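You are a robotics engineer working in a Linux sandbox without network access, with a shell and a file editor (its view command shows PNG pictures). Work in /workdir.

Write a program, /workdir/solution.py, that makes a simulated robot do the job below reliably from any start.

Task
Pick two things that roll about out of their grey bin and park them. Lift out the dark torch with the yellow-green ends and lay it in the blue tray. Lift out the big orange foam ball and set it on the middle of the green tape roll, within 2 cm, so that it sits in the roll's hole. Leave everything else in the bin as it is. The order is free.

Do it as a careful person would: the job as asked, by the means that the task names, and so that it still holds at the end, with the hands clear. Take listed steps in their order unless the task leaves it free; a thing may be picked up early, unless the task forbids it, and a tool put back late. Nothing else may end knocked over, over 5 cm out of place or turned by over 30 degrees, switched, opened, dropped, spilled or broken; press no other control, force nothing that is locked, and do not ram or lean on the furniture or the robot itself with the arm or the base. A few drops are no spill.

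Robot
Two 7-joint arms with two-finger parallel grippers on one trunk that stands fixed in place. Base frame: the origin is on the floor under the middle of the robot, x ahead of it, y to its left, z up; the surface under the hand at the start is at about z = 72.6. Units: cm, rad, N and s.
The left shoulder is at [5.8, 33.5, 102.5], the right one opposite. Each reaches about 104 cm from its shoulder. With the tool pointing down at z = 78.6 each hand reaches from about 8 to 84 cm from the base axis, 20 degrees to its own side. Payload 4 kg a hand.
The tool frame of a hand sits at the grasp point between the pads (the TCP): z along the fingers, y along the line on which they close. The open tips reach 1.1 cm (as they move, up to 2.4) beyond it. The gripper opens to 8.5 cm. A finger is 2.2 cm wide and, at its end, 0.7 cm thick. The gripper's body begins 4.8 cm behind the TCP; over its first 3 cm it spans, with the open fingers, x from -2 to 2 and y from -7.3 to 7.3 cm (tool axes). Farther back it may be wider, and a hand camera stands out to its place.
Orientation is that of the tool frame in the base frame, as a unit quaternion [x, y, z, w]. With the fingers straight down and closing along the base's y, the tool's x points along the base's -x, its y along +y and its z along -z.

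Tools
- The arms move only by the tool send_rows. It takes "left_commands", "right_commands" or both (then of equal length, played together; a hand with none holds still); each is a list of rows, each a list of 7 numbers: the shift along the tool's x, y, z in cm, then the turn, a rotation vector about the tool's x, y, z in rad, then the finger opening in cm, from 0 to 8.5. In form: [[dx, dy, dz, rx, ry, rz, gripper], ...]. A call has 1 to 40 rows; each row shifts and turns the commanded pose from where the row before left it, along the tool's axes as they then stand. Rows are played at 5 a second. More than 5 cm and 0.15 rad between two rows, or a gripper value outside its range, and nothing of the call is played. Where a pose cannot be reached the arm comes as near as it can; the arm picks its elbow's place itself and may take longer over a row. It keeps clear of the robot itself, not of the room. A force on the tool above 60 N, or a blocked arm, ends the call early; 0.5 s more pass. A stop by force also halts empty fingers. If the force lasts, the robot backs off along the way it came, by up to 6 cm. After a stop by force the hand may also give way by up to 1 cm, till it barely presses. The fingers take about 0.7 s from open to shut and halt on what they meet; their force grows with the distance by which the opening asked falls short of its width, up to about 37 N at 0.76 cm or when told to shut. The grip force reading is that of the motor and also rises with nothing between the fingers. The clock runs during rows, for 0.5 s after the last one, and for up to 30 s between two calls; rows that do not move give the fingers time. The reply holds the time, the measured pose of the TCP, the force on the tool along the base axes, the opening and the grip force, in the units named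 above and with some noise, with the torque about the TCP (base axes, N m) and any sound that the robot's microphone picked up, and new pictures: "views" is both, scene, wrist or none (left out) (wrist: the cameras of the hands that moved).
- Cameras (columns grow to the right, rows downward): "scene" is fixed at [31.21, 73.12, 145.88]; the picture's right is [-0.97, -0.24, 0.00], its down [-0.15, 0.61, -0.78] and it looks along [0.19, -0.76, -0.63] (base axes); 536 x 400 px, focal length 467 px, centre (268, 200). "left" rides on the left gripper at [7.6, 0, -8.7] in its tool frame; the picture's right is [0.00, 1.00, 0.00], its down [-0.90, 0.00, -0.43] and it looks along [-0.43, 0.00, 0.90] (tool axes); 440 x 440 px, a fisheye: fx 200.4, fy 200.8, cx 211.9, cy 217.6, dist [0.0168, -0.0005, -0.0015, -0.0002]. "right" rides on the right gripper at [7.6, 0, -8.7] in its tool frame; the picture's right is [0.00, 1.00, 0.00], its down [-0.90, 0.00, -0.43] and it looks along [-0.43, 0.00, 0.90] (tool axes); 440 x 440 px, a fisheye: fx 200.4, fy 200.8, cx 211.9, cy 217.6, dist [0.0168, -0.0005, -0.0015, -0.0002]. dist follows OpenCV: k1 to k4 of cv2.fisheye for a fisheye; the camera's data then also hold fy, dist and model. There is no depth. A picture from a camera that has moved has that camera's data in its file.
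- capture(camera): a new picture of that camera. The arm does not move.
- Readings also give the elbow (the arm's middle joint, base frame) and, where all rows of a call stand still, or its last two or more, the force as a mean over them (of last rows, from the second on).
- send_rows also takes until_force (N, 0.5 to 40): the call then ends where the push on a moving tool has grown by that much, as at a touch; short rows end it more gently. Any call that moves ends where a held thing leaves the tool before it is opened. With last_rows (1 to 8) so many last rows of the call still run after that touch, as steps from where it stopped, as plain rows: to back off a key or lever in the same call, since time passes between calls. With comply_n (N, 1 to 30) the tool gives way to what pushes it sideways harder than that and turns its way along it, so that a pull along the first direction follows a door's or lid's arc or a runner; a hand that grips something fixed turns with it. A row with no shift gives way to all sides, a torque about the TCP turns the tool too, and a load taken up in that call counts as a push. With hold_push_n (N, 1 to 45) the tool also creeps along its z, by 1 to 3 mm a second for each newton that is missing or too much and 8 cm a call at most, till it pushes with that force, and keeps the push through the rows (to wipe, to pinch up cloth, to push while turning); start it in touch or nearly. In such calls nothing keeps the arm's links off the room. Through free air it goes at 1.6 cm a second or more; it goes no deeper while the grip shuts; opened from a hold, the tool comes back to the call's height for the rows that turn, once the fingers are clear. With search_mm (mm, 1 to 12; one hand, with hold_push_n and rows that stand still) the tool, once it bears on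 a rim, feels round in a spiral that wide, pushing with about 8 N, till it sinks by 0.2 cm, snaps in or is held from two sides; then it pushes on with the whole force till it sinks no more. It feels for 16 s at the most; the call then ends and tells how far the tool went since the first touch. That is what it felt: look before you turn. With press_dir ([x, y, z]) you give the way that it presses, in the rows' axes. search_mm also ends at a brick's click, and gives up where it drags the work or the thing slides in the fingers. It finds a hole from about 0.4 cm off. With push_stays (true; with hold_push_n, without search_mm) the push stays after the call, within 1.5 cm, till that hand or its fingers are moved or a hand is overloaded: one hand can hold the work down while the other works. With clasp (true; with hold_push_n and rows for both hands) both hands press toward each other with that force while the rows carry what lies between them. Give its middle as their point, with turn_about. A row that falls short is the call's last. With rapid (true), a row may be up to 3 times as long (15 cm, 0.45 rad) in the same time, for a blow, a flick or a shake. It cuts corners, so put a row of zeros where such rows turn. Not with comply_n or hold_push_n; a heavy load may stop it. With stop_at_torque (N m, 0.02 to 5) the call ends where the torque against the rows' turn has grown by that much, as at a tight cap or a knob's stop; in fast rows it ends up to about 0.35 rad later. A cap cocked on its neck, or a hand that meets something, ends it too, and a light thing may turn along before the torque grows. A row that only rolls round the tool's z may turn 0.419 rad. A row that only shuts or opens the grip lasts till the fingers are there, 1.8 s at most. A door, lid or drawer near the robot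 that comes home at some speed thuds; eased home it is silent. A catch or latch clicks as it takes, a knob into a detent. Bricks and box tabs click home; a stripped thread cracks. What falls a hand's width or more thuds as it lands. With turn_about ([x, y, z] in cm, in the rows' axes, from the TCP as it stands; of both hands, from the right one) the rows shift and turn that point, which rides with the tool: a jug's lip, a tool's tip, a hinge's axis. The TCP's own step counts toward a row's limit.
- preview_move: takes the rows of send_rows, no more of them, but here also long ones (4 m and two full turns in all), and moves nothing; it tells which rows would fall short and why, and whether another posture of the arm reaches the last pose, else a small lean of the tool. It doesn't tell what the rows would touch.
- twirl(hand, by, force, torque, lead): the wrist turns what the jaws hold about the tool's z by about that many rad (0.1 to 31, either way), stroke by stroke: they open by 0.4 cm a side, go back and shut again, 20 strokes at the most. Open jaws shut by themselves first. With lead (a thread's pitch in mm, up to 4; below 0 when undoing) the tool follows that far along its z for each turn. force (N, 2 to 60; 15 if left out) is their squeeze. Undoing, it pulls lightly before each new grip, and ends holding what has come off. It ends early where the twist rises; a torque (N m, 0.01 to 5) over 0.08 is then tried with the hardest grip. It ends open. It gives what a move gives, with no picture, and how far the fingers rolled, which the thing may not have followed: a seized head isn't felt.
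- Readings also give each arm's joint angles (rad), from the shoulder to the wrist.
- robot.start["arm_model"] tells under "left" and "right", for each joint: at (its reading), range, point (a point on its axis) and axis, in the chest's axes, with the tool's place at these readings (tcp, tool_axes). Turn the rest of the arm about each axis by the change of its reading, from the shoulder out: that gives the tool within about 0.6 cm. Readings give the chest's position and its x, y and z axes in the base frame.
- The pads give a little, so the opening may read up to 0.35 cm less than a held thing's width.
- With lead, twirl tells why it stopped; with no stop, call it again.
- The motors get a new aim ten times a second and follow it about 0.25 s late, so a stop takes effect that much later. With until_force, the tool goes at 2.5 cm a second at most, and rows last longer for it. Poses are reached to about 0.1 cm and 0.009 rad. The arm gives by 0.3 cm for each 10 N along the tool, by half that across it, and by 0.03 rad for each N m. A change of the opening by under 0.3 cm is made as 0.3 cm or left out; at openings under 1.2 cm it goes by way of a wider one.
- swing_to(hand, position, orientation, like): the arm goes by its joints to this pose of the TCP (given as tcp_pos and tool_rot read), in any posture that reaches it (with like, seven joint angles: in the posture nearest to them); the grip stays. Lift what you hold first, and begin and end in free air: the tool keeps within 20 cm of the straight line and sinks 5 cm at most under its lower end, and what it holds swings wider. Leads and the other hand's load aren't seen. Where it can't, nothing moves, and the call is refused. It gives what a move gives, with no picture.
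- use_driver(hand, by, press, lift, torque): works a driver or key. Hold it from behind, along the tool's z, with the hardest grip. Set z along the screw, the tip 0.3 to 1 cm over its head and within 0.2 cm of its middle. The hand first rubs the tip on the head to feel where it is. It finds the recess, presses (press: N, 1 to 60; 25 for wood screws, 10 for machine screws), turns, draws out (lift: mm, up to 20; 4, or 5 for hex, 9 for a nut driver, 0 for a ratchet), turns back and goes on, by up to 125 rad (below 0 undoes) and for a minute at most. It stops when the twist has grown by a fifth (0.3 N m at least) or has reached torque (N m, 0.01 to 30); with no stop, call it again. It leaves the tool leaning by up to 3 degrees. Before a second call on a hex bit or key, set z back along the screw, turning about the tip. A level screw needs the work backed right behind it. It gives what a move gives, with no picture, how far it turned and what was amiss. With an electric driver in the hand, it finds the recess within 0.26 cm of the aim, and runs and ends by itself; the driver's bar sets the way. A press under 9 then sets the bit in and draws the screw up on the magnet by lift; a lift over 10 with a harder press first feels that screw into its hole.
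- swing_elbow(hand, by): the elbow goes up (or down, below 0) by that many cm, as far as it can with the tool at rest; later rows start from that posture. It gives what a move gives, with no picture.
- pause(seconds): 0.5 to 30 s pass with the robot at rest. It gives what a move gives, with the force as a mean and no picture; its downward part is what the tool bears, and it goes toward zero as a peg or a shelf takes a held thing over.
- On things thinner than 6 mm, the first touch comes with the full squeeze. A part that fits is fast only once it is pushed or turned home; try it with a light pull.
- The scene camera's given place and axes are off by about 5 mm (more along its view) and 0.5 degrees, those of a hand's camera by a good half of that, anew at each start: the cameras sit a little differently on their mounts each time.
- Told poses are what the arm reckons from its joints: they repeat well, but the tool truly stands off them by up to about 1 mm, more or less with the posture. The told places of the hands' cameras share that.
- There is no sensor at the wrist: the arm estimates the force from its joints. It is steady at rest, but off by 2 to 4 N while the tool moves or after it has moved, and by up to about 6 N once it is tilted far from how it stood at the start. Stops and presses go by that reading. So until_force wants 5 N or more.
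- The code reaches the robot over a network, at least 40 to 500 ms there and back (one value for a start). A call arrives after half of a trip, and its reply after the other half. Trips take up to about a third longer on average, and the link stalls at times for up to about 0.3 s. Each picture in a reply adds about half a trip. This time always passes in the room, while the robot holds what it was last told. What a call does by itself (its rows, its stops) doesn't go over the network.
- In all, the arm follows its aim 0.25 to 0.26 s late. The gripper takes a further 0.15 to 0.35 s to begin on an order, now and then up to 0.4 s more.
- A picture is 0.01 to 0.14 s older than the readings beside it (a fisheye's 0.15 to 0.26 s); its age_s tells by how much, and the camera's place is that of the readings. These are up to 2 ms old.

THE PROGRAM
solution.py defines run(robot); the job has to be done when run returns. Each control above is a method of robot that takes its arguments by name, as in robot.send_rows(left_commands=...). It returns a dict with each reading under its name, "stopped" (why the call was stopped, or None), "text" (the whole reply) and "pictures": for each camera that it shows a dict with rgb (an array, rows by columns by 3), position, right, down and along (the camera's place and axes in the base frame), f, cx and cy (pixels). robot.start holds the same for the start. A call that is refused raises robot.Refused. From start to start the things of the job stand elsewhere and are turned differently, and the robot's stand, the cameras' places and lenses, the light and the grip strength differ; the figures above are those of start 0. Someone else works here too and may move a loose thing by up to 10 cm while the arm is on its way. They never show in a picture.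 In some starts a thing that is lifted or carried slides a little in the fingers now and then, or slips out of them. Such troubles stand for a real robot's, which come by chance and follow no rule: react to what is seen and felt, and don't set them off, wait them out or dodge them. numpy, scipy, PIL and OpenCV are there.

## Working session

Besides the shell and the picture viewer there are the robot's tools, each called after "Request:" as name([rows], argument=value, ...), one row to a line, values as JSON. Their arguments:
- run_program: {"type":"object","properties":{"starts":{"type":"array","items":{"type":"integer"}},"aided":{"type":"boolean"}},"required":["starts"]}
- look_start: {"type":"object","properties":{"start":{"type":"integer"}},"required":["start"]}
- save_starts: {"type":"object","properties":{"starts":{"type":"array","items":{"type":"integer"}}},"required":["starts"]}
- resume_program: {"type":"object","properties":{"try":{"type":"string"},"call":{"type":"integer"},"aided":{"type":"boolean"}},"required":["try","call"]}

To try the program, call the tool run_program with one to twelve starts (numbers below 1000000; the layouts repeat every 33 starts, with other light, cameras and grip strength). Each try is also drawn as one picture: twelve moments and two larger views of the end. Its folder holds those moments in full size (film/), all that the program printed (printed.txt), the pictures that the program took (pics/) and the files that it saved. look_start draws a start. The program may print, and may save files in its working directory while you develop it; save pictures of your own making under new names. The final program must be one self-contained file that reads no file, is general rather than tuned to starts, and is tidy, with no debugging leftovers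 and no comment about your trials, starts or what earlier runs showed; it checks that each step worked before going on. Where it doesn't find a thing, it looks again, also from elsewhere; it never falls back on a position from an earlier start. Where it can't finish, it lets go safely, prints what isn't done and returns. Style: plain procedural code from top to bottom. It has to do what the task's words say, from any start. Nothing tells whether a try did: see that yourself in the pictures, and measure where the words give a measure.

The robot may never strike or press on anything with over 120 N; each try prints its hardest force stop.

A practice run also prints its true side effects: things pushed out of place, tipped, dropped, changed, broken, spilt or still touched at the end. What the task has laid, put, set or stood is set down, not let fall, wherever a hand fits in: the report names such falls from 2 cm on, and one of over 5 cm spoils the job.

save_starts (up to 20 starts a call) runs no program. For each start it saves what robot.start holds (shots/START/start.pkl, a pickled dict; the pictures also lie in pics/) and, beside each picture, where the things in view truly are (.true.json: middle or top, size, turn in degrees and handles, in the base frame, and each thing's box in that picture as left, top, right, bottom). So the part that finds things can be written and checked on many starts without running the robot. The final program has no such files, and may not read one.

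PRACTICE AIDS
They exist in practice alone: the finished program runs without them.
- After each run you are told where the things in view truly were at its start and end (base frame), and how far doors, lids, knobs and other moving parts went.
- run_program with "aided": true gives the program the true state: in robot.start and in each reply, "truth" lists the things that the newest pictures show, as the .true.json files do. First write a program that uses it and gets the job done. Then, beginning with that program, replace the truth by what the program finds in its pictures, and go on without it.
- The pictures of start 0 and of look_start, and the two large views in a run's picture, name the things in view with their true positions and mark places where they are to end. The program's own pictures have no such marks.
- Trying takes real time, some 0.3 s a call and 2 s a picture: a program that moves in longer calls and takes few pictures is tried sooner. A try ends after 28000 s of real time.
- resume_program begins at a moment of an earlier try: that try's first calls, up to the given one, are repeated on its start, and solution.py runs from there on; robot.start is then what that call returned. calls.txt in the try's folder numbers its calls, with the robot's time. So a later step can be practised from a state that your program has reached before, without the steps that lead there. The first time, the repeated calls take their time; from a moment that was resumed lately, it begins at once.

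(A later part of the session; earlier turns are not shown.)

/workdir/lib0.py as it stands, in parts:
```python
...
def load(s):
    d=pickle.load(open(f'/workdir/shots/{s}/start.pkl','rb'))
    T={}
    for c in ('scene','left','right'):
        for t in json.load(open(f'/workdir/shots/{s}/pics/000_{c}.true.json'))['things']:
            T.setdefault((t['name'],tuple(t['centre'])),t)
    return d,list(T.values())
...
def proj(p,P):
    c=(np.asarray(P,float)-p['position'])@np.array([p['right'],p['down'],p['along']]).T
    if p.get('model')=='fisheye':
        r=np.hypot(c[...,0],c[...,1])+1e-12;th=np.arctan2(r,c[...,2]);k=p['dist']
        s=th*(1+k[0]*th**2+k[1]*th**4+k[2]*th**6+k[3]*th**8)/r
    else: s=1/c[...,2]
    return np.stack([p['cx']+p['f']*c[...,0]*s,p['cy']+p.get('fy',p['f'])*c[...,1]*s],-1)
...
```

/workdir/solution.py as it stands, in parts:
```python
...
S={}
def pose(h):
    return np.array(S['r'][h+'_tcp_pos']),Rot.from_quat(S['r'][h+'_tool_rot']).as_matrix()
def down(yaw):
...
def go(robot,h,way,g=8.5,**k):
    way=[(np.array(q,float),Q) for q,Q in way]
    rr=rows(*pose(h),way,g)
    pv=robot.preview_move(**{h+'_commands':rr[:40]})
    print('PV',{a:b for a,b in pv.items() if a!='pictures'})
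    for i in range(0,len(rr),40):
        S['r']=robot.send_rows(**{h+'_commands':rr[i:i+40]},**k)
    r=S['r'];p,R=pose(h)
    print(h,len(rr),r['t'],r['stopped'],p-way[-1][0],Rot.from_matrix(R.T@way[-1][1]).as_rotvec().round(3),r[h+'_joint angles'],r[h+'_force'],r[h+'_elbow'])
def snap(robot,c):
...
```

```bash
cd /workdir; cat > part1.py <<'E'
"""Lay the torch in the blue tray and set the foam ball on the green tape roll.

Lengths are in cm and angles in rad. The pose of a thing is [x, y, z, yaw, pitch].
The pose of a hand is [x, y, z, lean about x, lean about y, yaw]; with all three
angles at zero the fingers point down and the hand's camera is on the far side.
"""
from types import SimpleNamespace

import cv2
import numpy as np
from scipy.ndimage import map_coordinates
from scipy.optimize import least_squares
from scipy.spatial.transform import Rotation

HANDS = ("left", "right")
SIDE = {"left": 1.0, "right": -1.0}

# Sizes of the furniture and of the things.
TABLE_Z = 72.0
BIN = SimpleNamespace(floor=np.array([21.5, 21.5]), rim=np.array([27.2, 27.2]), low=73.0, top=84.5)
TRAY = SimpleNamespace(floor=np.array([11.5, 9.0]), rim=np.array([12.5, 10.0]), low=72.3, top=76.0)
BALL_R = 3.3
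ROLL_R, ROLL_CORE_R, ROLL_HOLE_R, ROLL_TOP = 3.1, 2.05, 1.65, 73.9
SEAT_Z = ROLL_TOP + np.sqrt(BALL_R ** 2 - ROLL_HOLE_R ** 2)
TORCH_RISE, TORCH_PITCH = 2.3, 0.045
TORCH_BODY = np.array([[-7.0, 1.7], [-6.2, 2.1], [-4.5, 1.9], [-3.0, 1.9], [-1.5, 1.9], [0.0, 1.9],
                       [1.5, 1.9], [3.0, 2.0], [5.0, 2.7], [6.2, 2.9]])  # place along the axis, radius
CLUTTER_HEIGHT = 5.5

# The stretch of the table that is searched, as a grid.
CELL = 0.5
GRID = np.stack(np.meshgrid(np.arange(10, 112, CELL), np.arange(-70, 70, CELL), indexing="ij"), -1)


# ---------------------------------------------------------------- geometry

def unit(v):
    return v / (np.linalg.norm(v, axis=-1, keepdims=True) + 1e-9)


def wrap(angle):
    return (angle + np.pi) % (2 * np.pi) - np.pi


def flat_offset(points, pose):
    """Where points lie along and across a thing, seen from above."""
    c, s = np.cos(pose[3]), np.sin(pose[3])
    return (points[..., :2] - pose[:2]) @ np.array([[c, -s], [s, c]])


def within(points, pose, half):
    return (np.abs(flat_offset(points, pose)) < half).all(-1)


def torch_axis(pose):
    """Direction from the torch's tail to its head."""
    return np.array([np.cos(pose[3]) * np.cos(pose[4]), np.sin(pose[3]) * np.cos(pose[4]), np.sin(pose[4])])


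def thing_spheres(kind, pose):
    """The ball or the torch as rows of [x, y, z, radius]."""
    if kind == "ball":
        return np.array([[*pose[:3], BALL_R]])
    return np.column_stack([pose[:3] + TORCH_BODY[:, :1] * torch_axis(pose), TORCH_BODY[:, 1]])


def finger_spheres(opening):
    """Fingers, linkage and palm in the tool frame, as rows of [x, y, z, radius]."""
    knuckle_y = opening / 2 + 0.75
    swing = np.arccos((knuckle_y - 1.32) / 5.75)
    knuckle = np.array([knuckle_y, -7.75 + 5.75 * np.sin(swing)])
    crank = np.array([3.06, -8.35]) + 3.17 * np.array([np.cos(swing - 0.99), np.sin(swing - 0.99)])
    outer = knuckle + [1.75, -0.65]
    links = [(knuckle + [-0.4, 4.1], knuckle + [-0.3, 1.5], 0.75, 0.38, 4),
             (knuckle + [0.0, 1.5], knuckle, 0.75, 0.65, 2),
             (knuckle + [0.8, 0.0], outer, 0.75, 0.6, 2),
             (outer, crank, 0.8, 0.65, 4),
             (knuckle, np.array([1.32, -7.75]), 1.35, 0.65, 5)]
    rows = [[x, side * y, z, radius]
            for start, end, half_width, radius, count in links
            for y, z in np.linspace(start, end, count)
            for x in (-half_width, half_width) for side in (-1, 1)]
    return np.array(rows + [[0.0, y, -7.2, 2.2] for y in (-2.0, 0.0, 2.0)])


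def hand_spheres(opening):
    """The whole hand: fingers, wrist, cable box, camera and the module over the camera."""
    wrist = [[0.0, 0.0, z, 4.2] for z in np.arange(-12.0, -32.0, -3.0)]
    box = [[-5.7, y, z, 1.0] for y in (-1.6, 0.0, 1.6) for z in (-7.6, -9.5, -11.4)]
    camera = [[8.2, 0.0, -9.9, 2.4]] + [[6.5, y, -15.0, 1.9] for y in (-3.2, 0.0, 3.2)]
    return np.vstack([finger_spheres(opening), wrist, box, camera])


def ground(job, point):
    """Height of what lies under a point: the bin's floor, the tray's floor or the table."""
    if within(point, job.seen["bin"], BIN.floor + 0.5):
        return BIN.low
    if "tray" in job.seen and within(point, job.seen["tray"], TRAY.floor):
        return TRAY.low
    return TABLE_Z


# ---------------------------------------------------------------- pictures

def project(view, points):
    """Pixels at which points appear, and whether they lie in the camera's field."""
    local = (points - view["position"]) @ np.array([view["right"], view["down"], view["along"]]).T
    spread = np.hypot(local[..., 0], local[..., 1]) + 1e-9
    angle = np.arctan2(spread, local[..., 2])
    if view.get("model") == "fisheye":
        reach = angle * np.polyval([*view["dist"][::-1], 1.0], np.minimum(angle, 1.6) ** 2)
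    else:
        reach = np.tan(np.minimum(angle, 1.4))
    u = view["cx"] + view["f"] * local[..., 0] * reach / spread
    v = view["cy"] + view.get("fy", view["f"]) * local[..., 1] * reach / spread
    rows, columns = view["rgb"].shape[:2]
    return np.stack([u, v], -1), (angle < 1.09) & (u > 1) & (v > 1) & (u < columns - 2) & (v < rows - 2)


def sample(image, pixels):
    return map_coordinates(image, [pixels[..., 1], pixels[..., 0]], order=1, mode="nearest", output=np.float32)


def silhouette(view, spheres, margin):
    """Mask of the pixels that some spheres cover."""
    mask = np.zeros(view["rgb"].shape[:2], np.uint8)
    for *centre, radius in spheres:
        if np.linalg.norm(centre - view["position"]) > radius + margin:
            pixels, _ = project(view, sphere_outline(np.array(centre), radius + margin, view["position"], 16))
            cv2.fillPoly(mask, [np.round(pixels).astype(np.int32)], 1)
    return mask


def table_colour(picture):
    """The table's colour in a picture that shows the strip in front of the robot."""
    strip = np.stack(np.meshgrid(np.arange(22.0, 46.0), np.arange(-60.0, 80.0), [TABLE_Z]), -1).reshape(-1, 3)
    pixels, inside = project(picture, strip)
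    smooth = cv2.GaussianBlur(picture["rgb"], (0, 0), 1.5).astype(np.float32)
    colours = smooth[pixels[inside, 1].astype(int), pixels[inside, 0].astype(int)]
    if len(colours) < 50:
        colours = smooth[::4, ::4].reshape(-1, 3)
    pale = colours[(colours.min(1) > 0.68 * colours.max(1)) & (colours.max(1) < 251)]
    if len(pale) < 20:
        return np.array([200.0, 200.0, 185.0], np.float32)
    return np.median(pale[pale[:, 1] >= np.percentile(pale[:, 1], 60)], 0)


def make_view(job, camera, picture):
    """Sort a picture's pixels by colour, with the table as white, and mark what the hand hides."""
    view = dict(picture, camera=camera)
    colour = cv2.GaussianBlur(picture["rgb"].astype(np.float32), (0, 0), 0.8) / job.white[camera]
    hue, saturation, value = cv2.split(cv2.cvtColor(colour, cv2.COLOR_RGB2HSV))
    hue = np.where(hue > 300, hue - 360, hue)
    chroma = saturation * value
    soft = cv2.GaussianBlur(colour, (0, 0), 1.2) + 0.01
    coolness = np.log(soft[..., 2] / soft[..., 0])
    view["hue"], view["saturation"], view["value"] = hue, saturation, value
    view["masks"] = {
        "ball": (hue > -12) & (hue < 30) & (saturation > 0.27) & (chroma > 0.12),
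        "torch": (hue > 48) & (hue < 95) & (saturation > 0.13) & (chroma > 0.065),
        "roll": (hue > 85) & (hue < 170) & (saturation > 0.19) & (chroma > 0.06),
        "tray": (hue > 200) & (hue < 240) & (saturation > 0.31) & (chroma > 0.1),
        "bin": (coolness > 0.06) & (coolness < 0.3) & (value > 0.2) & (value < 0.95),
    }
    view["hidden"] = np.zeros(value.shape, np.uint8)
    if camera in HANDS:
        fingers = to_base(hand_pose(job, camera), finger_spheres(job.reading[camera + "_width"]))
        view["hidden"] = cv2.morphologyEx(silhouette(view, fingers, 0.3), cv2.MORPH_CLOSE, np.ones((9, 9)))
    return view


def in_sight(job, view, points, kind):
    """Pixels of points, and whether nothing known stands between them and the camera."""
    pixels, clear = project(view, points)
    clear &= sample(view["hidden"], pixels) < 0.5
    if kind != "bin":
        eye = view["position"]
        share = np.clip((BIN.top - points[..., 2:]) / np.maximum(eye[2] - points[..., 2:], 1e-3), 0, 1)
        crossing = points + share * (eye - points)
        in_bin = wall_distance(points, job.seen["bin"], BIN) < 0
        over_bin = wall_distance(crossing, job.seen["bin"], BIN) < 0
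        clear &= (in_bin == over_bin) | (points[..., 2] > BIN.top)
    return pixels, clear


def wall_distance(points, pose, box):
    """How far points lie outside the planes of a bin's or a tray's sloping walls."""
    slope = (box.rim - box.floor) / (box.top - box.low)
    half = box.floor + slope * (points[..., 2:] - box.low)
    return ((np.abs(flat_offset(points, pose)) - half) / np.hypot(1, slope)).max(-1)


# ---------------------------------------------------------------- finding things

def sphere_outline(centre, radius, eye, count=40):
    distance = max(np.linalg.norm(centre - eye), radius + 0.1)
    ahead = unit(centre - eye)
    across = unit(np.cross(ahead, [0.3, 1.0, 0.01]))
    turn = np.linspace(0, 2 * np.pi, count, endpoint=False)[:, None]
    ring = np.cos(turn) * across + np.sin(turn) * np.cross(ahead, across)
    return centre - ahead * radius ** 2 / distance + ring * radius * np.sqrt(1 - (radius / distance) ** 2)


def torch_outline(pose, eye):
    """Edges of the yellow-green tail cap and head band."""
    axis = torch_axis(pose)
    across = unit(np.cross(axis, eye - pose[:3]))
    facing = np.cross(across, axis)
    seams = [(s, r, turn) for s, r in ((-5.4, 1.9), (3.7, 2.1), (6.5, 2.65)) for turn in np.linspace(-1.0, 1.0, 7)]
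    flanks = [(s, r, turn) for turn in (-1.45, 1.45) for s, r in
              ((-6.8, 1.95), (-6.5, 2.0), (-6.2, 2.05), (-5.9, 2.05), (4.4, 2.4), (5.0, 2.6), (5.5, 2.65), (6.0, 2.65))]
    s, r, turn = np.array(seams + flanks).T[:, :, None]
    return pose[:3] + s * axis + r * (np.cos(turn) * facing + np.sin(turn) * across)


def roll_outline(pose, eye):
    """Inner edge of the green top, and the outer edge of the top or, where the side shows, of the foot."""
    turn = np.linspace(0, 2 * np.pi, 28, endpoint=False)
    ring = np.column_stack([np.cos(turn), np.sin(turn), 0 * turn])
    outer = pose[:3] + ROLL_R * ring
    outer[ring @ (eye - pose[:3]) > ROLL_R, 2] -= ROLL_TOP - TABLE_Z
    return np.vstack([pose[:3] + ROLL_CORE_R * ring, outer])


def box_outline(pose, eye, box, with_foot):
    """The four sides of a rim; with_foot puts the foot in its place where the outer wall shows."""
    sides = []
    for quarter in range(4):
        turn = pose[3] + quarter * np.pi / 2
        out, along = np.array([np.cos(turn), np.sin(turn), 0]), np.array([-np.sin(turn), np.cos(turn), 0])
        steps = np.linspace(-0.8, 0.8, 14)[:, None]
        rim = pose[:3] + out * box.rim[quarter % 2] + steps * along * box.rim[1 - quarter % 2]
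        drop = out * (box.floor - box.rim)[quarter % 2] + [0, 0, TABLE_Z - box.top]
        sides.append(rim + drop if with_foot and np.cross(along, -drop) @ (eye - rim[0]) > 0 else rim)
    return np.vstack(sides)


def outline(kind, pose, eye):
    """Points at which a thing's colour ends, seen from the eye."""
    if kind == "ball":
        return sphere_outline(pose[:3], BALL_R, eye)
    if kind == "torch":
        return torch_outline(pose, eye)
    if kind == "roll":
        return roll_outline(pose, eye)
    return box_outline(pose, eye, TRAY if kind == "tray" else BIN, kind == "tray")


def stencil(kind, yaw):
    """Cells round a thing's middle that have its colour from above, and cells that do not."""
    size = {"ball": 6, "roll": 5, "torch": 12, "tray": 20, "bin": 42}[kind]
    steps = np.arange(-size, size + CELL / 2, CELL)
    offset = flat_offset(np.stack(np.meshgrid(steps, steps, indexing="ij"), -1), np.array([0, 0, 0, yaw]))
    along, across, radius = offset[..., 0], np.abs(offset[..., 1]), np.linalg.norm(offset, axis=-1)
    if kind == "ball":
        return radius < 3.1, (radius > 4.4) & (radius < 5.6)
    if kind == "roll":
        return (radius > 2.1) & (radius < 3.1), (radius < 1.7) | ((radius > 4.0) & (radius < 4.7))
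    if kind == "torch":
        tail = (along > -7.8) & (along < -5.4) & (across < 1.8)
        head = (along > 3.7) & (along < 6.5) & (across < 2.5)
        barrel = (along > -3.5) & (along < 2.0)
        return tail | head, (np.abs(along) < 10) & (across < 5) & (barrel | (across > 3.7) | (along > 8.3))
    beyond = (np.abs(offset) - (TRAY if kind == "tray" else BIN).rim).max(-1)
    return (beyond < 0) & (beyond > -4), (beyond > 0) & (beyond < 2.5)


def rough_places(job, views, kind):
    """The likeliest few poses of a thing, from its colour laid flat on the grid."""
    height = {"ball": 76.0, "torch": 75.8, "roll": ROLL_TOP, "tray": TRAY.top, "bin": BIN.top}[kind]
    yaws = {"torch": np.arange(-180, 180, 10), "tray": np.arange(-90, 90, 6), "bin": np.arange(-45, 45, 3)}.get(kind, [0])
    points = np.dstack([GRID, np.full(GRID.shape[:2], height)])
    coloured, known = np.zeros((2, *GRID.shape[:2]), np.float32)
    for view in views:
        pixels, clear = in_sight(job, view, points, kind)
        coloured += clear * sample(view["masks"][kind].astype(np.uint8), pixels) / len(views)
        known += clear / len(views)
    scores = []
    for yaw in np.radians(yaws):
        yes, no = (cells.astype(np.float32) for cells in stencil(kind, yaw))
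        gain = cv2.filter2D(2 * coloured - known, -1, yes, borderType=cv2.BORDER_CONSTANT)
        loss = cv2.filter2D(coloured, -1, no, borderType=cv2.BORDER_CONSTANT)
        scores.append((gain - loss) / yes.sum())
    best, best_yaw = np.max(scores, 0), np.radians(yaws)[np.argmax(scores, 0)]
    places = []
    while len(places) < 3 and best.max() > 0.03:
        cell = np.unravel_index(best.argmax(), best.shape)
        places.append(np.array([*GRID[cell], height, best_yaw[cell], 0.0]))
        best[np.linalg.norm(GRID - GRID[cell], axis=-1) < 4] = 0
    return places


def edge_distance(view, kind):
    """Signed distance in pixels from the edge of a thing's colour."""
    if kind + " edge" not in view:
        mask = cv2.medianBlur(view["masks"][kind].astype(np.uint8), 3)
        outside = cv2.distanceTransform(1 - mask, cv2.DIST_L2, 5)
        inside = cv2.distanceTransform(mask, cv2.DIST_L2, 5)
        view[kind + " edge"] = cv2.GaussianBlur(np.where(mask, 0.5 - inside, outside - 0.5).clip(-60, 60), (0, 0), 0.7)
    return view[kind + " edge"]


def fit_outline(job, views, kind, guess, leeway):
    """Lay a thing's outline on the edges of its colour, keeping within about leeway of the guess.

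    Returns the pose, the share of the outline that is in sight and the share of that which lies on an edge.
    """
    def misses(pose):
        return np.concatenate([sample(edge_distance(view, kind), project(view, outline(kind, pose, view["position"]))[0])
                               for view in views])

    def shown(pose):
        return np.concatenate([in_sight(job, view, outline(kind, pose, view["position"]), kind)[1] for view in views])

    def residuals(change, used):
        return np.concatenate([misses(guess + change) * used, change / leeway])

    def slopes(change, used):
        steps = np.diag([0.03, 0.03, 0.03, 0.003, 0.003])
        here = residuals(change, used)
        return np.column_stack([(residuals(change + step, used) - here) / step.sum() for step in steps])

    change = np.zeros(5)
    for softness in (4.0, 1.0):
        used = shown(guess + change)
        change = least_squares(residuals, change, slopes, args=(used,), loss=soft_on(len(used), softness),
                               x_scale=[1, 1, 1, 0.1, 0.1], max_nfev=12, xtol=1e-3).x
    pose = guess + change
    used = shown(pose)
    pixels_per_cm = views[-1]["f"] / np.linalg.norm(pose[:3] - views[-1]["position"])
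    tolerance = max(2.5 if kind in ("bin", "tray") else 1.3, 0.18 * pixels_per_cm)
    return pose, used.mean(), (used & (np.abs(misses(pose)) < tolerance)).sum() / max(used.sum(), 1)


def soft_on(count, softness):
    """A loss for least_squares that discounts outliers among the first count residuals."""
    def loss(squares):
        scaled = 1 + squares[:count] / softness ** 2
        rho = np.array([squares, np.ones_like(squares), np.zeros_like(squares)])
        rho[0, :count], rho[1, :count] = softness ** 2 * np.log(scaled), 1 / scaled
        return rho
    return loss


def resting_pose(job, kind, pose):
    """The pose at which a thing would lie on the ground under it."""
    if kind == "ball":
        return np.array([*pose[:2], ground(job, pose) + BALL_R, 0.0, 0.0])
    if kind == "torch":
        return np.array([*pose[:2], ground(job, pose) + TORCH_RISE, pose[3], TORCH_PITCH])
    return pose


def is_plausible(job, view, kind, pose):
    """Tell a thing from others of like colour and shape."""
    if kind == "ball":
        disc = (silhouette(view, thing_spheres(kind, pose), -0.8) > view["hidden"])
        return disc.any() and view["masks"][kind][disc].mean() > 0.7 and np.median(view["hue"][disc]) > 5.5
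    if kind == "torch":
        pixels, clear = in_sight(job, view, thing_spheres(kind, pose)[3:7, :3], kind)
        return not clear.any() or np.median(sample(view["value"], pixels[clear])) < 0.55
    return kind == "bin" or wall_distance(pose[:3], job.seen["bin"], BIN) > 0


def detect(job, views, kind, hint=None):
    """Pose of a thing in some views of it, or None. The hint is one more place to try."""
    lying = np.array([8, 8, 0.02, 0.5, 0.005])
    propped = np.array([8, 8, 2.0, 0.5, 0.3])
    best, best_score = None, 0.0
    for guess in ([] if hint is None else [hint]) + rough_places(job, views, kind):
        tries = [(resting_pose(job, kind, guess), lying, 1.0)]
        if kind in ("ball", "torch"):
            tries.append((guess, propped, 0.85))
        for start, leeway, weight in tries:
            pose, shown, support = fit_outline(job, views, kind, start, leeway)
            if shown < 0.3 or support < (0.5 if kind == "bin" else 0.65) or pose[2] < resting_pose(job, kind, pose)[2] - 1.0:
                continue
            score = weight * support * shown ** 0.25
            if score > best_score and is_plausible(job, views[-1], kind, pose):
                best, best_score = pose, score
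                job.debug = (round(shown, 2), round(support, 2), weight)
            if support > 0.88:
                break
        if best_score > 0.85:
            break
    return best


# ---------------------------------------------------------------- moving a hand

def tool_axes(pose):
    """Rotation matrix of one hand pose, or of many."""
    lean = np.concatenate([pose[..., 3:5], 0 * pose[..., :1]], -1)
    yaw = np.concatenate([0 * pose[..., :2], pose[..., 5:]], -1)
    return (Rotation.from_rotvec(lean) * Rotation.from_rotvec(yaw)).as_matrix() * [1, -1, -1]


def pose_from(position, axes, near_yaw):
    """Hand pose for a position and a rotation matrix, or for many, with the yaw nearest to near_yaw."""
    finger = axes[..., 2]
    lean = unit(np.cross([0, 0, -1.0], finger)) * np.arccos(np.clip(-finger[..., 2:], -1, 1))
    upright = Rotation.from_rotvec(-lean).apply(axes[..., 0])
    yaw = near_yaw + wrap(np.arctan2(upright[..., 1], upright[..., 0]) - near_yaw)
    return np.concatenate([position, lean[..., :2], yaw[..., None]], -1)


def bearing(job, hand, point):
    """Direction from a hand's shoulder to a point."""
    offset = point[..., :2] - job.shoulder[hand][:2]
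    return np.arctan2(offset[..., 1], offset[..., 0])


def hand_pose(job, hand):
    """A hand's measured pose. Its yaw is unwound by the last joint, which cannot turn right round."""
    position = np.array(job.reading[hand + "_tcp_pos"])
    twist = -SIDE[hand] * job.reading[hand + "_joint angles"][6]
    return pose_from(position, Rotation.from_quat(job.reading[hand + "_tool_rot"]).as_matrix(),
                     bearing(job, hand, position) + twist)


def to_base(pose, spheres):
    """Spheres of the tool frame, placed at one hand pose or at many."""
    centres = pose[..., None, :3] + spheres[:, :3] @ np.swapaxes(tool_axes(pose), -1, -2)
    return np.concatenate([centres, np.broadcast_to(spheres[:, 3:], (*centres.shape[:-1], 1))], -1)
E
cat > tvis.py <<'E'
import sys,time
from part1 import *
from lib0 import load
np.set_printoptions(precision=2,suppress=True,linewidth=220)
def mkjob(d):
    job=SimpleNamespace(reading=d,seen={},white={c:table_colour(p) for c,p in d['pictures'].items()},shoulder={h:np.array([6,33*SIDE[h],102.5]) for h in HANDS})
    return job
if __name__=='__main__':
  for s in (map(int,sys.argv[1:]) if len(sys.argv)>1 else range(23)):
    d,T=load(s);N={t['name']:t for t in T};job=mkjob(d)
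    V={c:make_view(job,c,p) for c,p in d['pictures'].items()}
    t0=time.time();b=detect(job,[V['left'],V['right']],'bin')
    print(s,'bin',None if b is None else (b[:2]-N['torch']['centre'][:2],np.degrees(b[3]).round(1),job.debug[:2]),round(time.time()-t0,2))
    job.seen['bin']=b if b is not None else np.array([*(np.array(N['torch']['centre'][:2])+[5,-17]),84.5,0,0])
    for k,n in (('ball','big foam ball'),('torch','torch'),('roll','insulating tape'),('tray','sorting tray')):
        o='   %-5s'%k
        for c in ('left','right','scene'):
            t0=time.time();q=detect(job,[V[c]],k)
            if q is None:o+=' | %-40s'%'-'
            else:
                e=q[:3]-N[n]['centre'];a=np.degrees(q[3])-N[n]['yaw']
                a=(a+180)%360-180 if k=='torch' else a%180-90 if k=='tray' else 0
                o+=' | %5.1f %5.1f %4.1f %5.1f  %.2f %.2f %.1f %.1fs '%(*e,a,*job.debug,time.time()-t0)
        print(o)
E
python3 tvis.py 0 1 2 3 4 7 11
```

```text
0 bin (array([  5.04, -16.18]), np.float64(0.4), (np.float64(0.59), np.float64(0.65))) 0.39
   ball  |  -1.0   1.2  0.0   0.0  0.40 1.00 1.0 0.1s  |  -0.8  -0.2 -0.0   0.0  0.82 1.00 1.0 0.0s  |  -0.2   1.5  0.0   0.0  1.00 1.00 1.0 0.0s 
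   torch |  -0.4   0.8  0.0  -0.9  1.00 1.00 0.8 0.4s  |   0.3   0.4 -0.5   4.1  0.81 1.00 0.8 0.4s  |   0.2   0.4 -0.4  -3.3  1.00 1.00 0.8 0.4s 
   roll  |  -0.4   1.0  1.0   0.0  1.00 0.91 1.0 0.0s  |  -0.2  -0.2  1.0   0.0  1.00 1.00 1.0 0.0s  |   0.4   0.5  1.0   0.0  1.00 0.88 1.0 0.0s 
   tray  |  -0.5   0.8  2.0   0.1  1.00 1.00 1.0 0.2s  |   0.1   0.2  2.0   0.4  0.64 1.00 1.0 0.2s  |   0.2   0.0  2.0   0.9  1.00 1.00 1.0 0.2s 
1 bin (array([  5.23, -17.06]), np.float64(-0.1), (np.float64(0.64), np.float64(0.96))) 0.29
   ball  | -                                        |  -0.5  -0.3 -0.0   0.0  1.00 1.00 1.0 0.0s  |  -0.0   1.2  0.0   0.0  1.00 1.00 1.0 0.0s 
   torch |   0.0  -0.1 -0.0   0.6  1.00 0.84 1.0 0.4s  |   0.1   0.1 -0.0   0.6  1.00 0.89 1.0 0.3s  |   0.0   2.2 -0.0  -1.0  1.00 1.00 1.0 0.2s 
   roll  |  -0.2  -0.1  1.0   0.0  1.00 0.71 1.0 0.0s  |  -0.4  -0.3  1.0   0.0  1.00 1.00 1.0 0.0s  |  -0.4   1.2  1.0   0.0  1.00 0.96 1.0 0.0s 
   tray  |  -0.3  -0.1  2.0   0.5  1.00 1.00 1.0 0.2s  |  -0.4   0.6  2.0   1.0  0.66 1.00 1.0 0.2s  |  -0.7   2.5  2.0   0.8  0.71 0.98 1.0 0.2s 
2 bin (array([  5.77, -17.73]), np.float64(-0.2), (np.float64(0.37), np.float64(0.78))) 0.34
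   ball  |  -0.7  -0.4 -0.0   0.0  1.00 1.00 1.0 0.0s  |  -0.0  -0.9 -0.0   0.0  1.00 1.00 1.0 0.0s  |   1.2   1.4 -0.0   0.0  1.00 1.00 1.0 0.0s 
   torch | -                                        |   0.6  -0.9 -0.0   1.5  1.00 0.97 1.0 0.2s  |   1.6   1.1 -0.0   1.3  0.38 1.00 1.0 0.3s 
   roll  | -                                        |   0.4  -0.7  1.0   0.0  1.00 1.00 1.0 0.0s  |   3.7   5.3  1.0   0.0  0.50 0.71 1.0 0.0s 
   tray  |  -0.3  -0.6  2.0  -0.2  0.57 1.00 1.0 0.2s  |   0.3  -0.2  2.0   1.0  0.75 1.00 1.0 0.2s  |   2.1   1.1  2.0   3.5  0.75 0.81 1.0 0.3s 
3 bin (array([  5.26, -17.3 ]), np.float64(0.1), (np.float64(0.58), np.float64(0.78))) 0.38
   ball  | -                                        |   0.0  -0.4 -0.0   0.0  1.00 1.00 1.0 0.0s  |  -0.4  -0.1  0.0   0.0  1.00 1.00 1.0 0.0s 
   torch |  -0.6   0.2  0.4  -0.5  1.00 0.95 0.8 0.3s  |   0.5  -0.1 -0.0   1.1  1.00 0.95 1.0 0.2s  |  -0.5   1.0 -0.0  -1.0  1.00 1.00 1.0 0.2s 
   roll  |  -0.4   0.5  1.0   0.0  1.00 1.00 1.0 0.0s  |  -0.0  -0.3  1.0   0.0  1.00 1.00 1.0 0.0s  |  -1.2  -0.1  1.0   0.0  1.00 1.00 1.0 0.0s 
   tray  |  -0.2   0.3  2.0   0.3  1.00 1.00 1.0 0.2s  |  -0.3   0.1  2.0   0.6  0.41 1.00 1.0 0.2s  |   3.7   3.0  2.0  -2.5  0.59 0.82 1.0 0.2s 
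4 bin (array([  5.63, -17.04]), np.float64(0.0), (np.float64(0.63), np.float64(0.82))) 0.37
   ball  | -                                        |  -0.5   0.1 -0.0   0.0  1.00 1.00 1.0 0.0s  |  -0.7  -1.0  0.0   0.0  1.00 1.00 1.0 0.0s 
   torch |  -0.0  -0.1  0.3   0.8  1.00 0.97 0.8 0.3s  |   0.1   0.4 -0.0   1.1  1.00 0.89 1.0 0.2s  |  -0.3  -0.6 -0.0   0.2  1.00 0.86 1.0 0.3s 
   roll  | -                                        |  -0.1   0.0  1.0   0.0  1.00 0.95 1.0 0.0s  |  -1.1  -0.7  1.0   0.0  1.00 0.82 1.0 0.0s 
   tray  |   0.3  -0.1  2.0  -0.3  0.79 1.00 1.0 0.2s  |   1.6   3.4  2.0 -89.4  0.45 1.00 1.0 0.2s  |  -0.6  -0.1  2.0  -0.7  0.86 0.83 1.0 0.2s 
7 bin (array([  5.  , -16.78]), np.float64(0.1), (np.float64(0.54), np.float64(0.8))) 0.33
   ball  | -                                        |  -0.3   0.2 -0.0   0.0  1.00 1.00 1.0 0.0s  |  -0.7  -0.0 -0.0   0.0  1.00 1.00 1.0 0.0s 
   torch |  -0.9  -0.2  0.2   1.1  1.00 0.95 0.8 0.3s  |  -0.0   0.4 -0.0   1.3  1.00 0.97 1.0 0.2s  |  -1.3   0.5 -0.0   0.3  1.00 0.95 1.0 0.2s 
   roll  |  -0.4   0.6  1.0   0.0  1.00 0.89 1.0 0.0s  |  -0.3   0.1  1.0   0.0  1.00 1.00 1.0 0.0s  |  -1.2  -0.6  1.0   0.0  1.00 1.00 1.0 0.0s 
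   tray  |   0.1  -0.0  2.0   1.2  0.82 0.96 1.0 0.2s  |  -0.4   0.6  2.0   0.6  0.59 1.00 1.0 0.2s  |  -2.2   0.2  2.0   2.5  0.55 0.94 1.0 0.2s 
11 bin (array([  5.35, -17.21]), np.float64(-0.4), (np.float64(0.56), np.float64(0.9))) 0.35
   ball  |  -0.1   0.1 -0.0   0.0  0.52 1.00 1.0 0.0s  |  -0.0  -0.4  0.0   0.0  1.00 1.00 1.0 0.0s  |   0.3   0.1 -0.0   0.0  1.00 1.00 1.0 0.0s 
   torch |  -0.2  -0.0  0.4  -0.1  1.00 0.92 0.8 0.3s  |   0.4   0.3 -0.0   0.7  1.00 1.00 1.0 0.2s  |   0.8   0.3 -0.0  -0.3  1.00 0.89 1.0 0.2s 
   roll  | -                                        |  -0.5  -0.4  1.0   0.0  1.00 1.00 1.0 0.0s  |   0.5   0.5  1.0   0.0  1.00 0.98 1.0 0.0s 
   tray  |   0.5   0.0  2.0   0.2  0.77 1.00 1.0 0.2s  |  -0.2   0.2  2.0  -0.3  0.48 1.00 1.0 0.2s  | -                                       
```

```bash
cd /workdir; cat > tcal.py <<'E'
from tvis import *
def pad_edges(half):
    tip=1.1
    corners=np.array([[-1.1,half,tip-3.2],[-1.1,half,tip],[1.1,half,tip],[1.1,half+0.7,tip],[1.1,half+0.75,tip-1.6]])
    return corners
out=[]
for s,c in ((0,'left'),(3,'left'),(1,'right'),(6,'right')):
    d,T=load(s);job=mkjob(d);p=d['pictures'][c];pose=hand_pose(job,c);R=tool_axes(pose)
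    K=5;im=cv2.resize(cv2.convertScaleAbs(p['rgb'][230:330,90:340,::-1],alpha=1.6),None,fx=K,fy=K,interpolation=cv2.INTER_CUBIC)
    for sd in (1,-1):
        px,_=project(p,pose[:3]+(pad_edges(4.26)*[1,sd,1])@R.T)
        cv2.polylines(im,[((px-[90,230]+.5)*K).astype(np.int32)],False,(0,0,255),1)
    out.append(im[:330])
cv2.imwrite('/tmp/a.png',np.vstack(out))
E
python3 tcal.py
```

```text
(no output)
```

View /tmp/a.png

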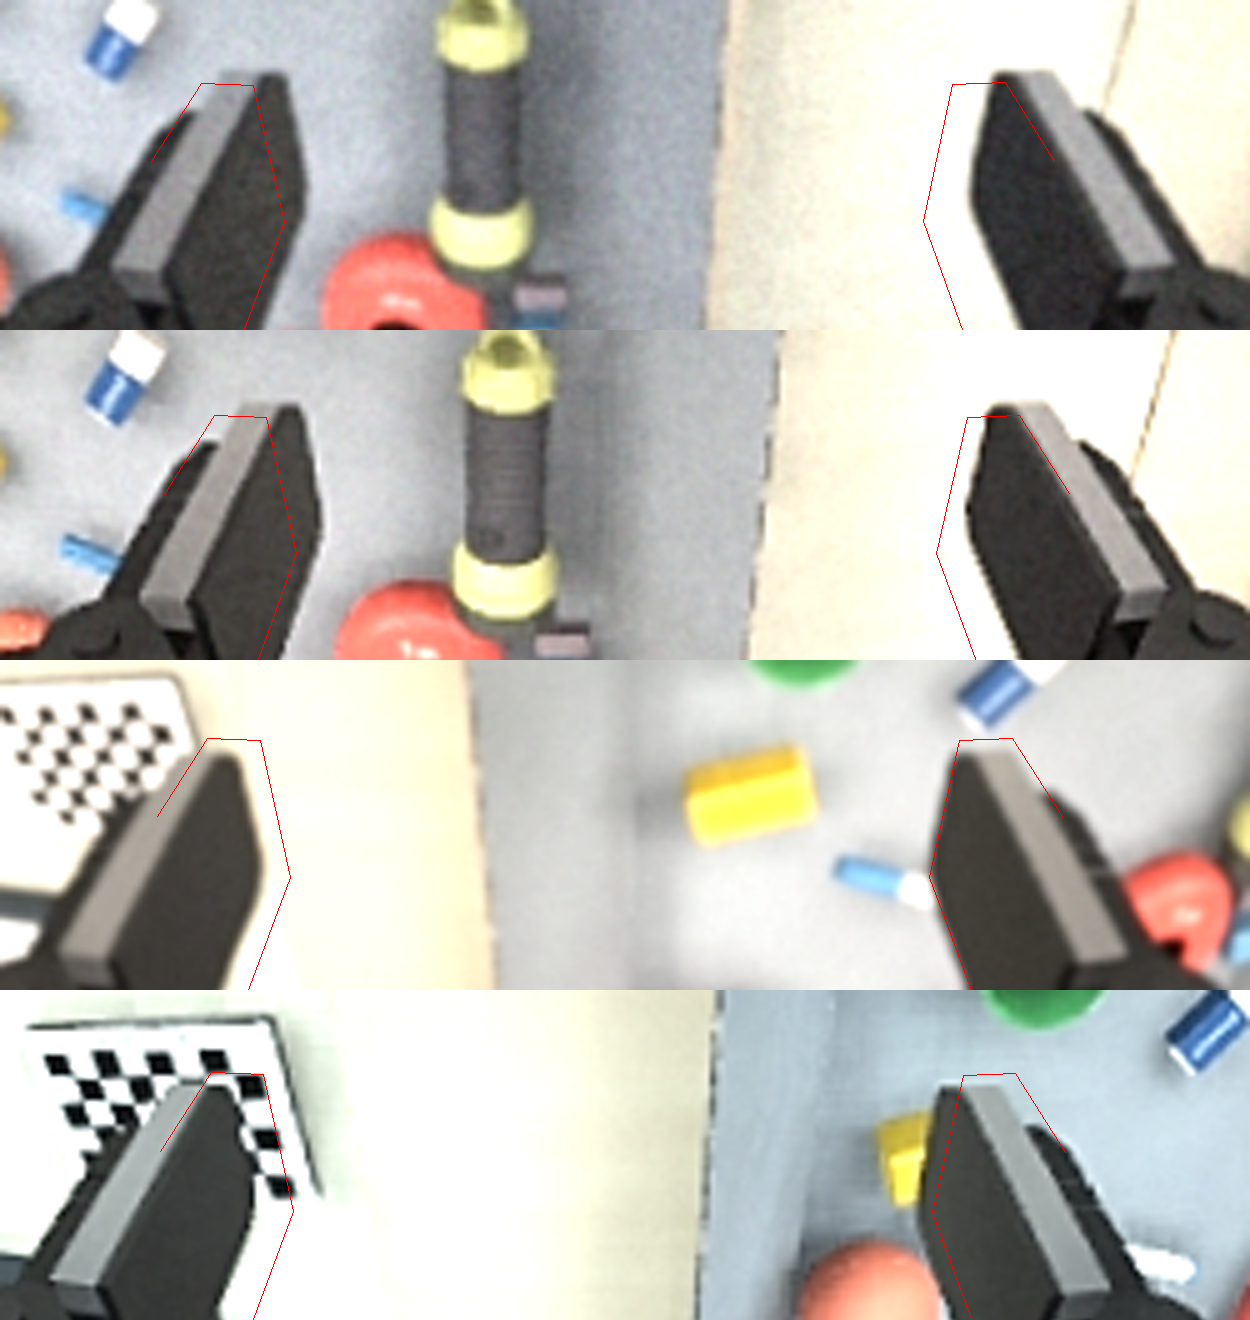

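```bash
cd /workdir; cat > tcal.py <<'E'
from tvis import *
def mount_error(job, hand, picture):
    pose = hand_pose(job, hand); axes=tool_axes(pose)
    half = job.reading[hand + "_width"] / 2
    edges = [([-1.1, 0, -2.2], [-1.1, 0, 0.5], [-1, -1, 0]), ([-0.6, 0, 1.1], [0.6, 0, 1.1], [0, -1, 1]),
             ([1.1, 0.15, 1.1], [1.1, 0.5, 1.1], [1, 0, 1])]
    pairs = np.array([[(point + gap * np.array(out) + [0, half, 0]) * [1, side, 1] for gap in (-0.07, 0.07)]
                      for start, end, out in edges for point in np.linspace(start, end, 6) for side in (-1, 1)])
    light = np.log(cv2.GaussianBlur(picture["rgb"].max(-1).astype(np.float32), (0, 0), 0.7) + 25)
    best = np.zeros(3)
    for step in (0.12, 0.03):
        steps = np.arange(-9, 10) * step
        shifts = best + np.stack(np.meshgrid(steps, steps, steps), -1).reshape(-1, 3)
        seen = sample(light, project(picture, pose[:3] + (pairs - shifts[:, None, None]) @ axes.T)[0])
        contrast = np.tanh(1.5*(seen[..., 1] - seen[..., 0])).mean(1)
        best = shifts[contrast.argmax()]
    return best,contrast.max()
E=[];S=[]
for s in range(23):
    d,T=load(s);job=mkjob(d);N={t['name']:t for t in T}
    job.seen['bin']=np.array([*(np.array(N['torch']['centre'][:2])+[5.3,-17]),84.5,0,0])
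    for c,k,n in (('left','tray','sorting tray'),('right','roll','insulating tape')):
        p=dict(d['pictures'][c]);sh,con=mount_error(job,c,p);S.append(sh)
        q0=detect(job,[make_view(job,c,p)],k)
        p['position']=p['position']+tool_axes(hand_pose(job,c))@sh
        q1=detect(job,[make_view(job,c,p)],k)
        if q0 is not None and q1 is not None:
            E.append([*(q0[:2]-N[n]['centre'][:2]),*(q1[:2]-N[n]['centre'][:2])])
            if s<8 or con<.35: print(s,c,sh,round(con,2),np.array(E[-1]))
E=np.array(E);print(np.mean(S,0),np.std(S,0),np.abs(S).max(0));print(E.mean(0),E.std(0),np.abs(E).max(0))
E
python3 tcal.py
```

```text
0 left [-0.36 -0.48  0.24] 0.69 [-0.53  0.83 -0.16  0.39]
0 right [ 0.03  0.21 -0.09] 0.73 [-0.21 -0.21 -0.25  0.02]
1 left [-0.12  0.21  0.36] 0.63 [-0.27 -0.06 -0.1   0.14]
1 right [-0.12  0.18  0.42] 0.59 [-0.35 -0.29 -0.24 -0.01]
2 left [-0.06  0.18  0.  ] 0.66 [-0.31 -0.63 -0.25 -0.45]
2 right [0.63 0.51 0.03] 0.64 [ 0.41 -0.66 -0.22 -0.15]
3 left [-0.15 -0.39 -0.12] 0.72 [-0.19  0.3  -0.05 -0.08]
3 right [-0.06  0.27  0.15] 0.7 [-0.   -0.32  0.07 -0.04]
4 left [ 0.3  -0.06 -0.33] 0.63 [ 0.34 -0.11 -0.1  -0.13]
4 right [0.   0.06 0.12] 0.64 [-0.14  0.04 -0.09  0.13]
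5 left [ 0.21  0.03 -0.09] 0.64 [ 0.25 -0.18  0.03 -0.13]
5 right [-0.3   0.    0.48] 0.74 [-0.48  0.02 -0.15  0.11]
6 left [-0.03  0.15  0.84] 0.59 [-0.43 -0.49 -0.16 -0.21]
6 right [-0.03  0.36  0.27] 0.63 [-0.27 -0.42 -0.15 -0.07]
7 left [-0.3   0.   -0.72] 0.6 [ 0.08 -0.03  0.1  -0.07]
7 right [-0.09 -0.3   0.27] 0.66 [-0.31  0.15 -0.23 -0.09]
[0.02 0.05 0.16] [0.2  0.22 0.34] [0.63 0.51 1.02]
[-0.07 -0.12 -0.09 -0.05] [0.29 0.28 0.15 0.14] [0.61 0.83 0.39 0.45]
```

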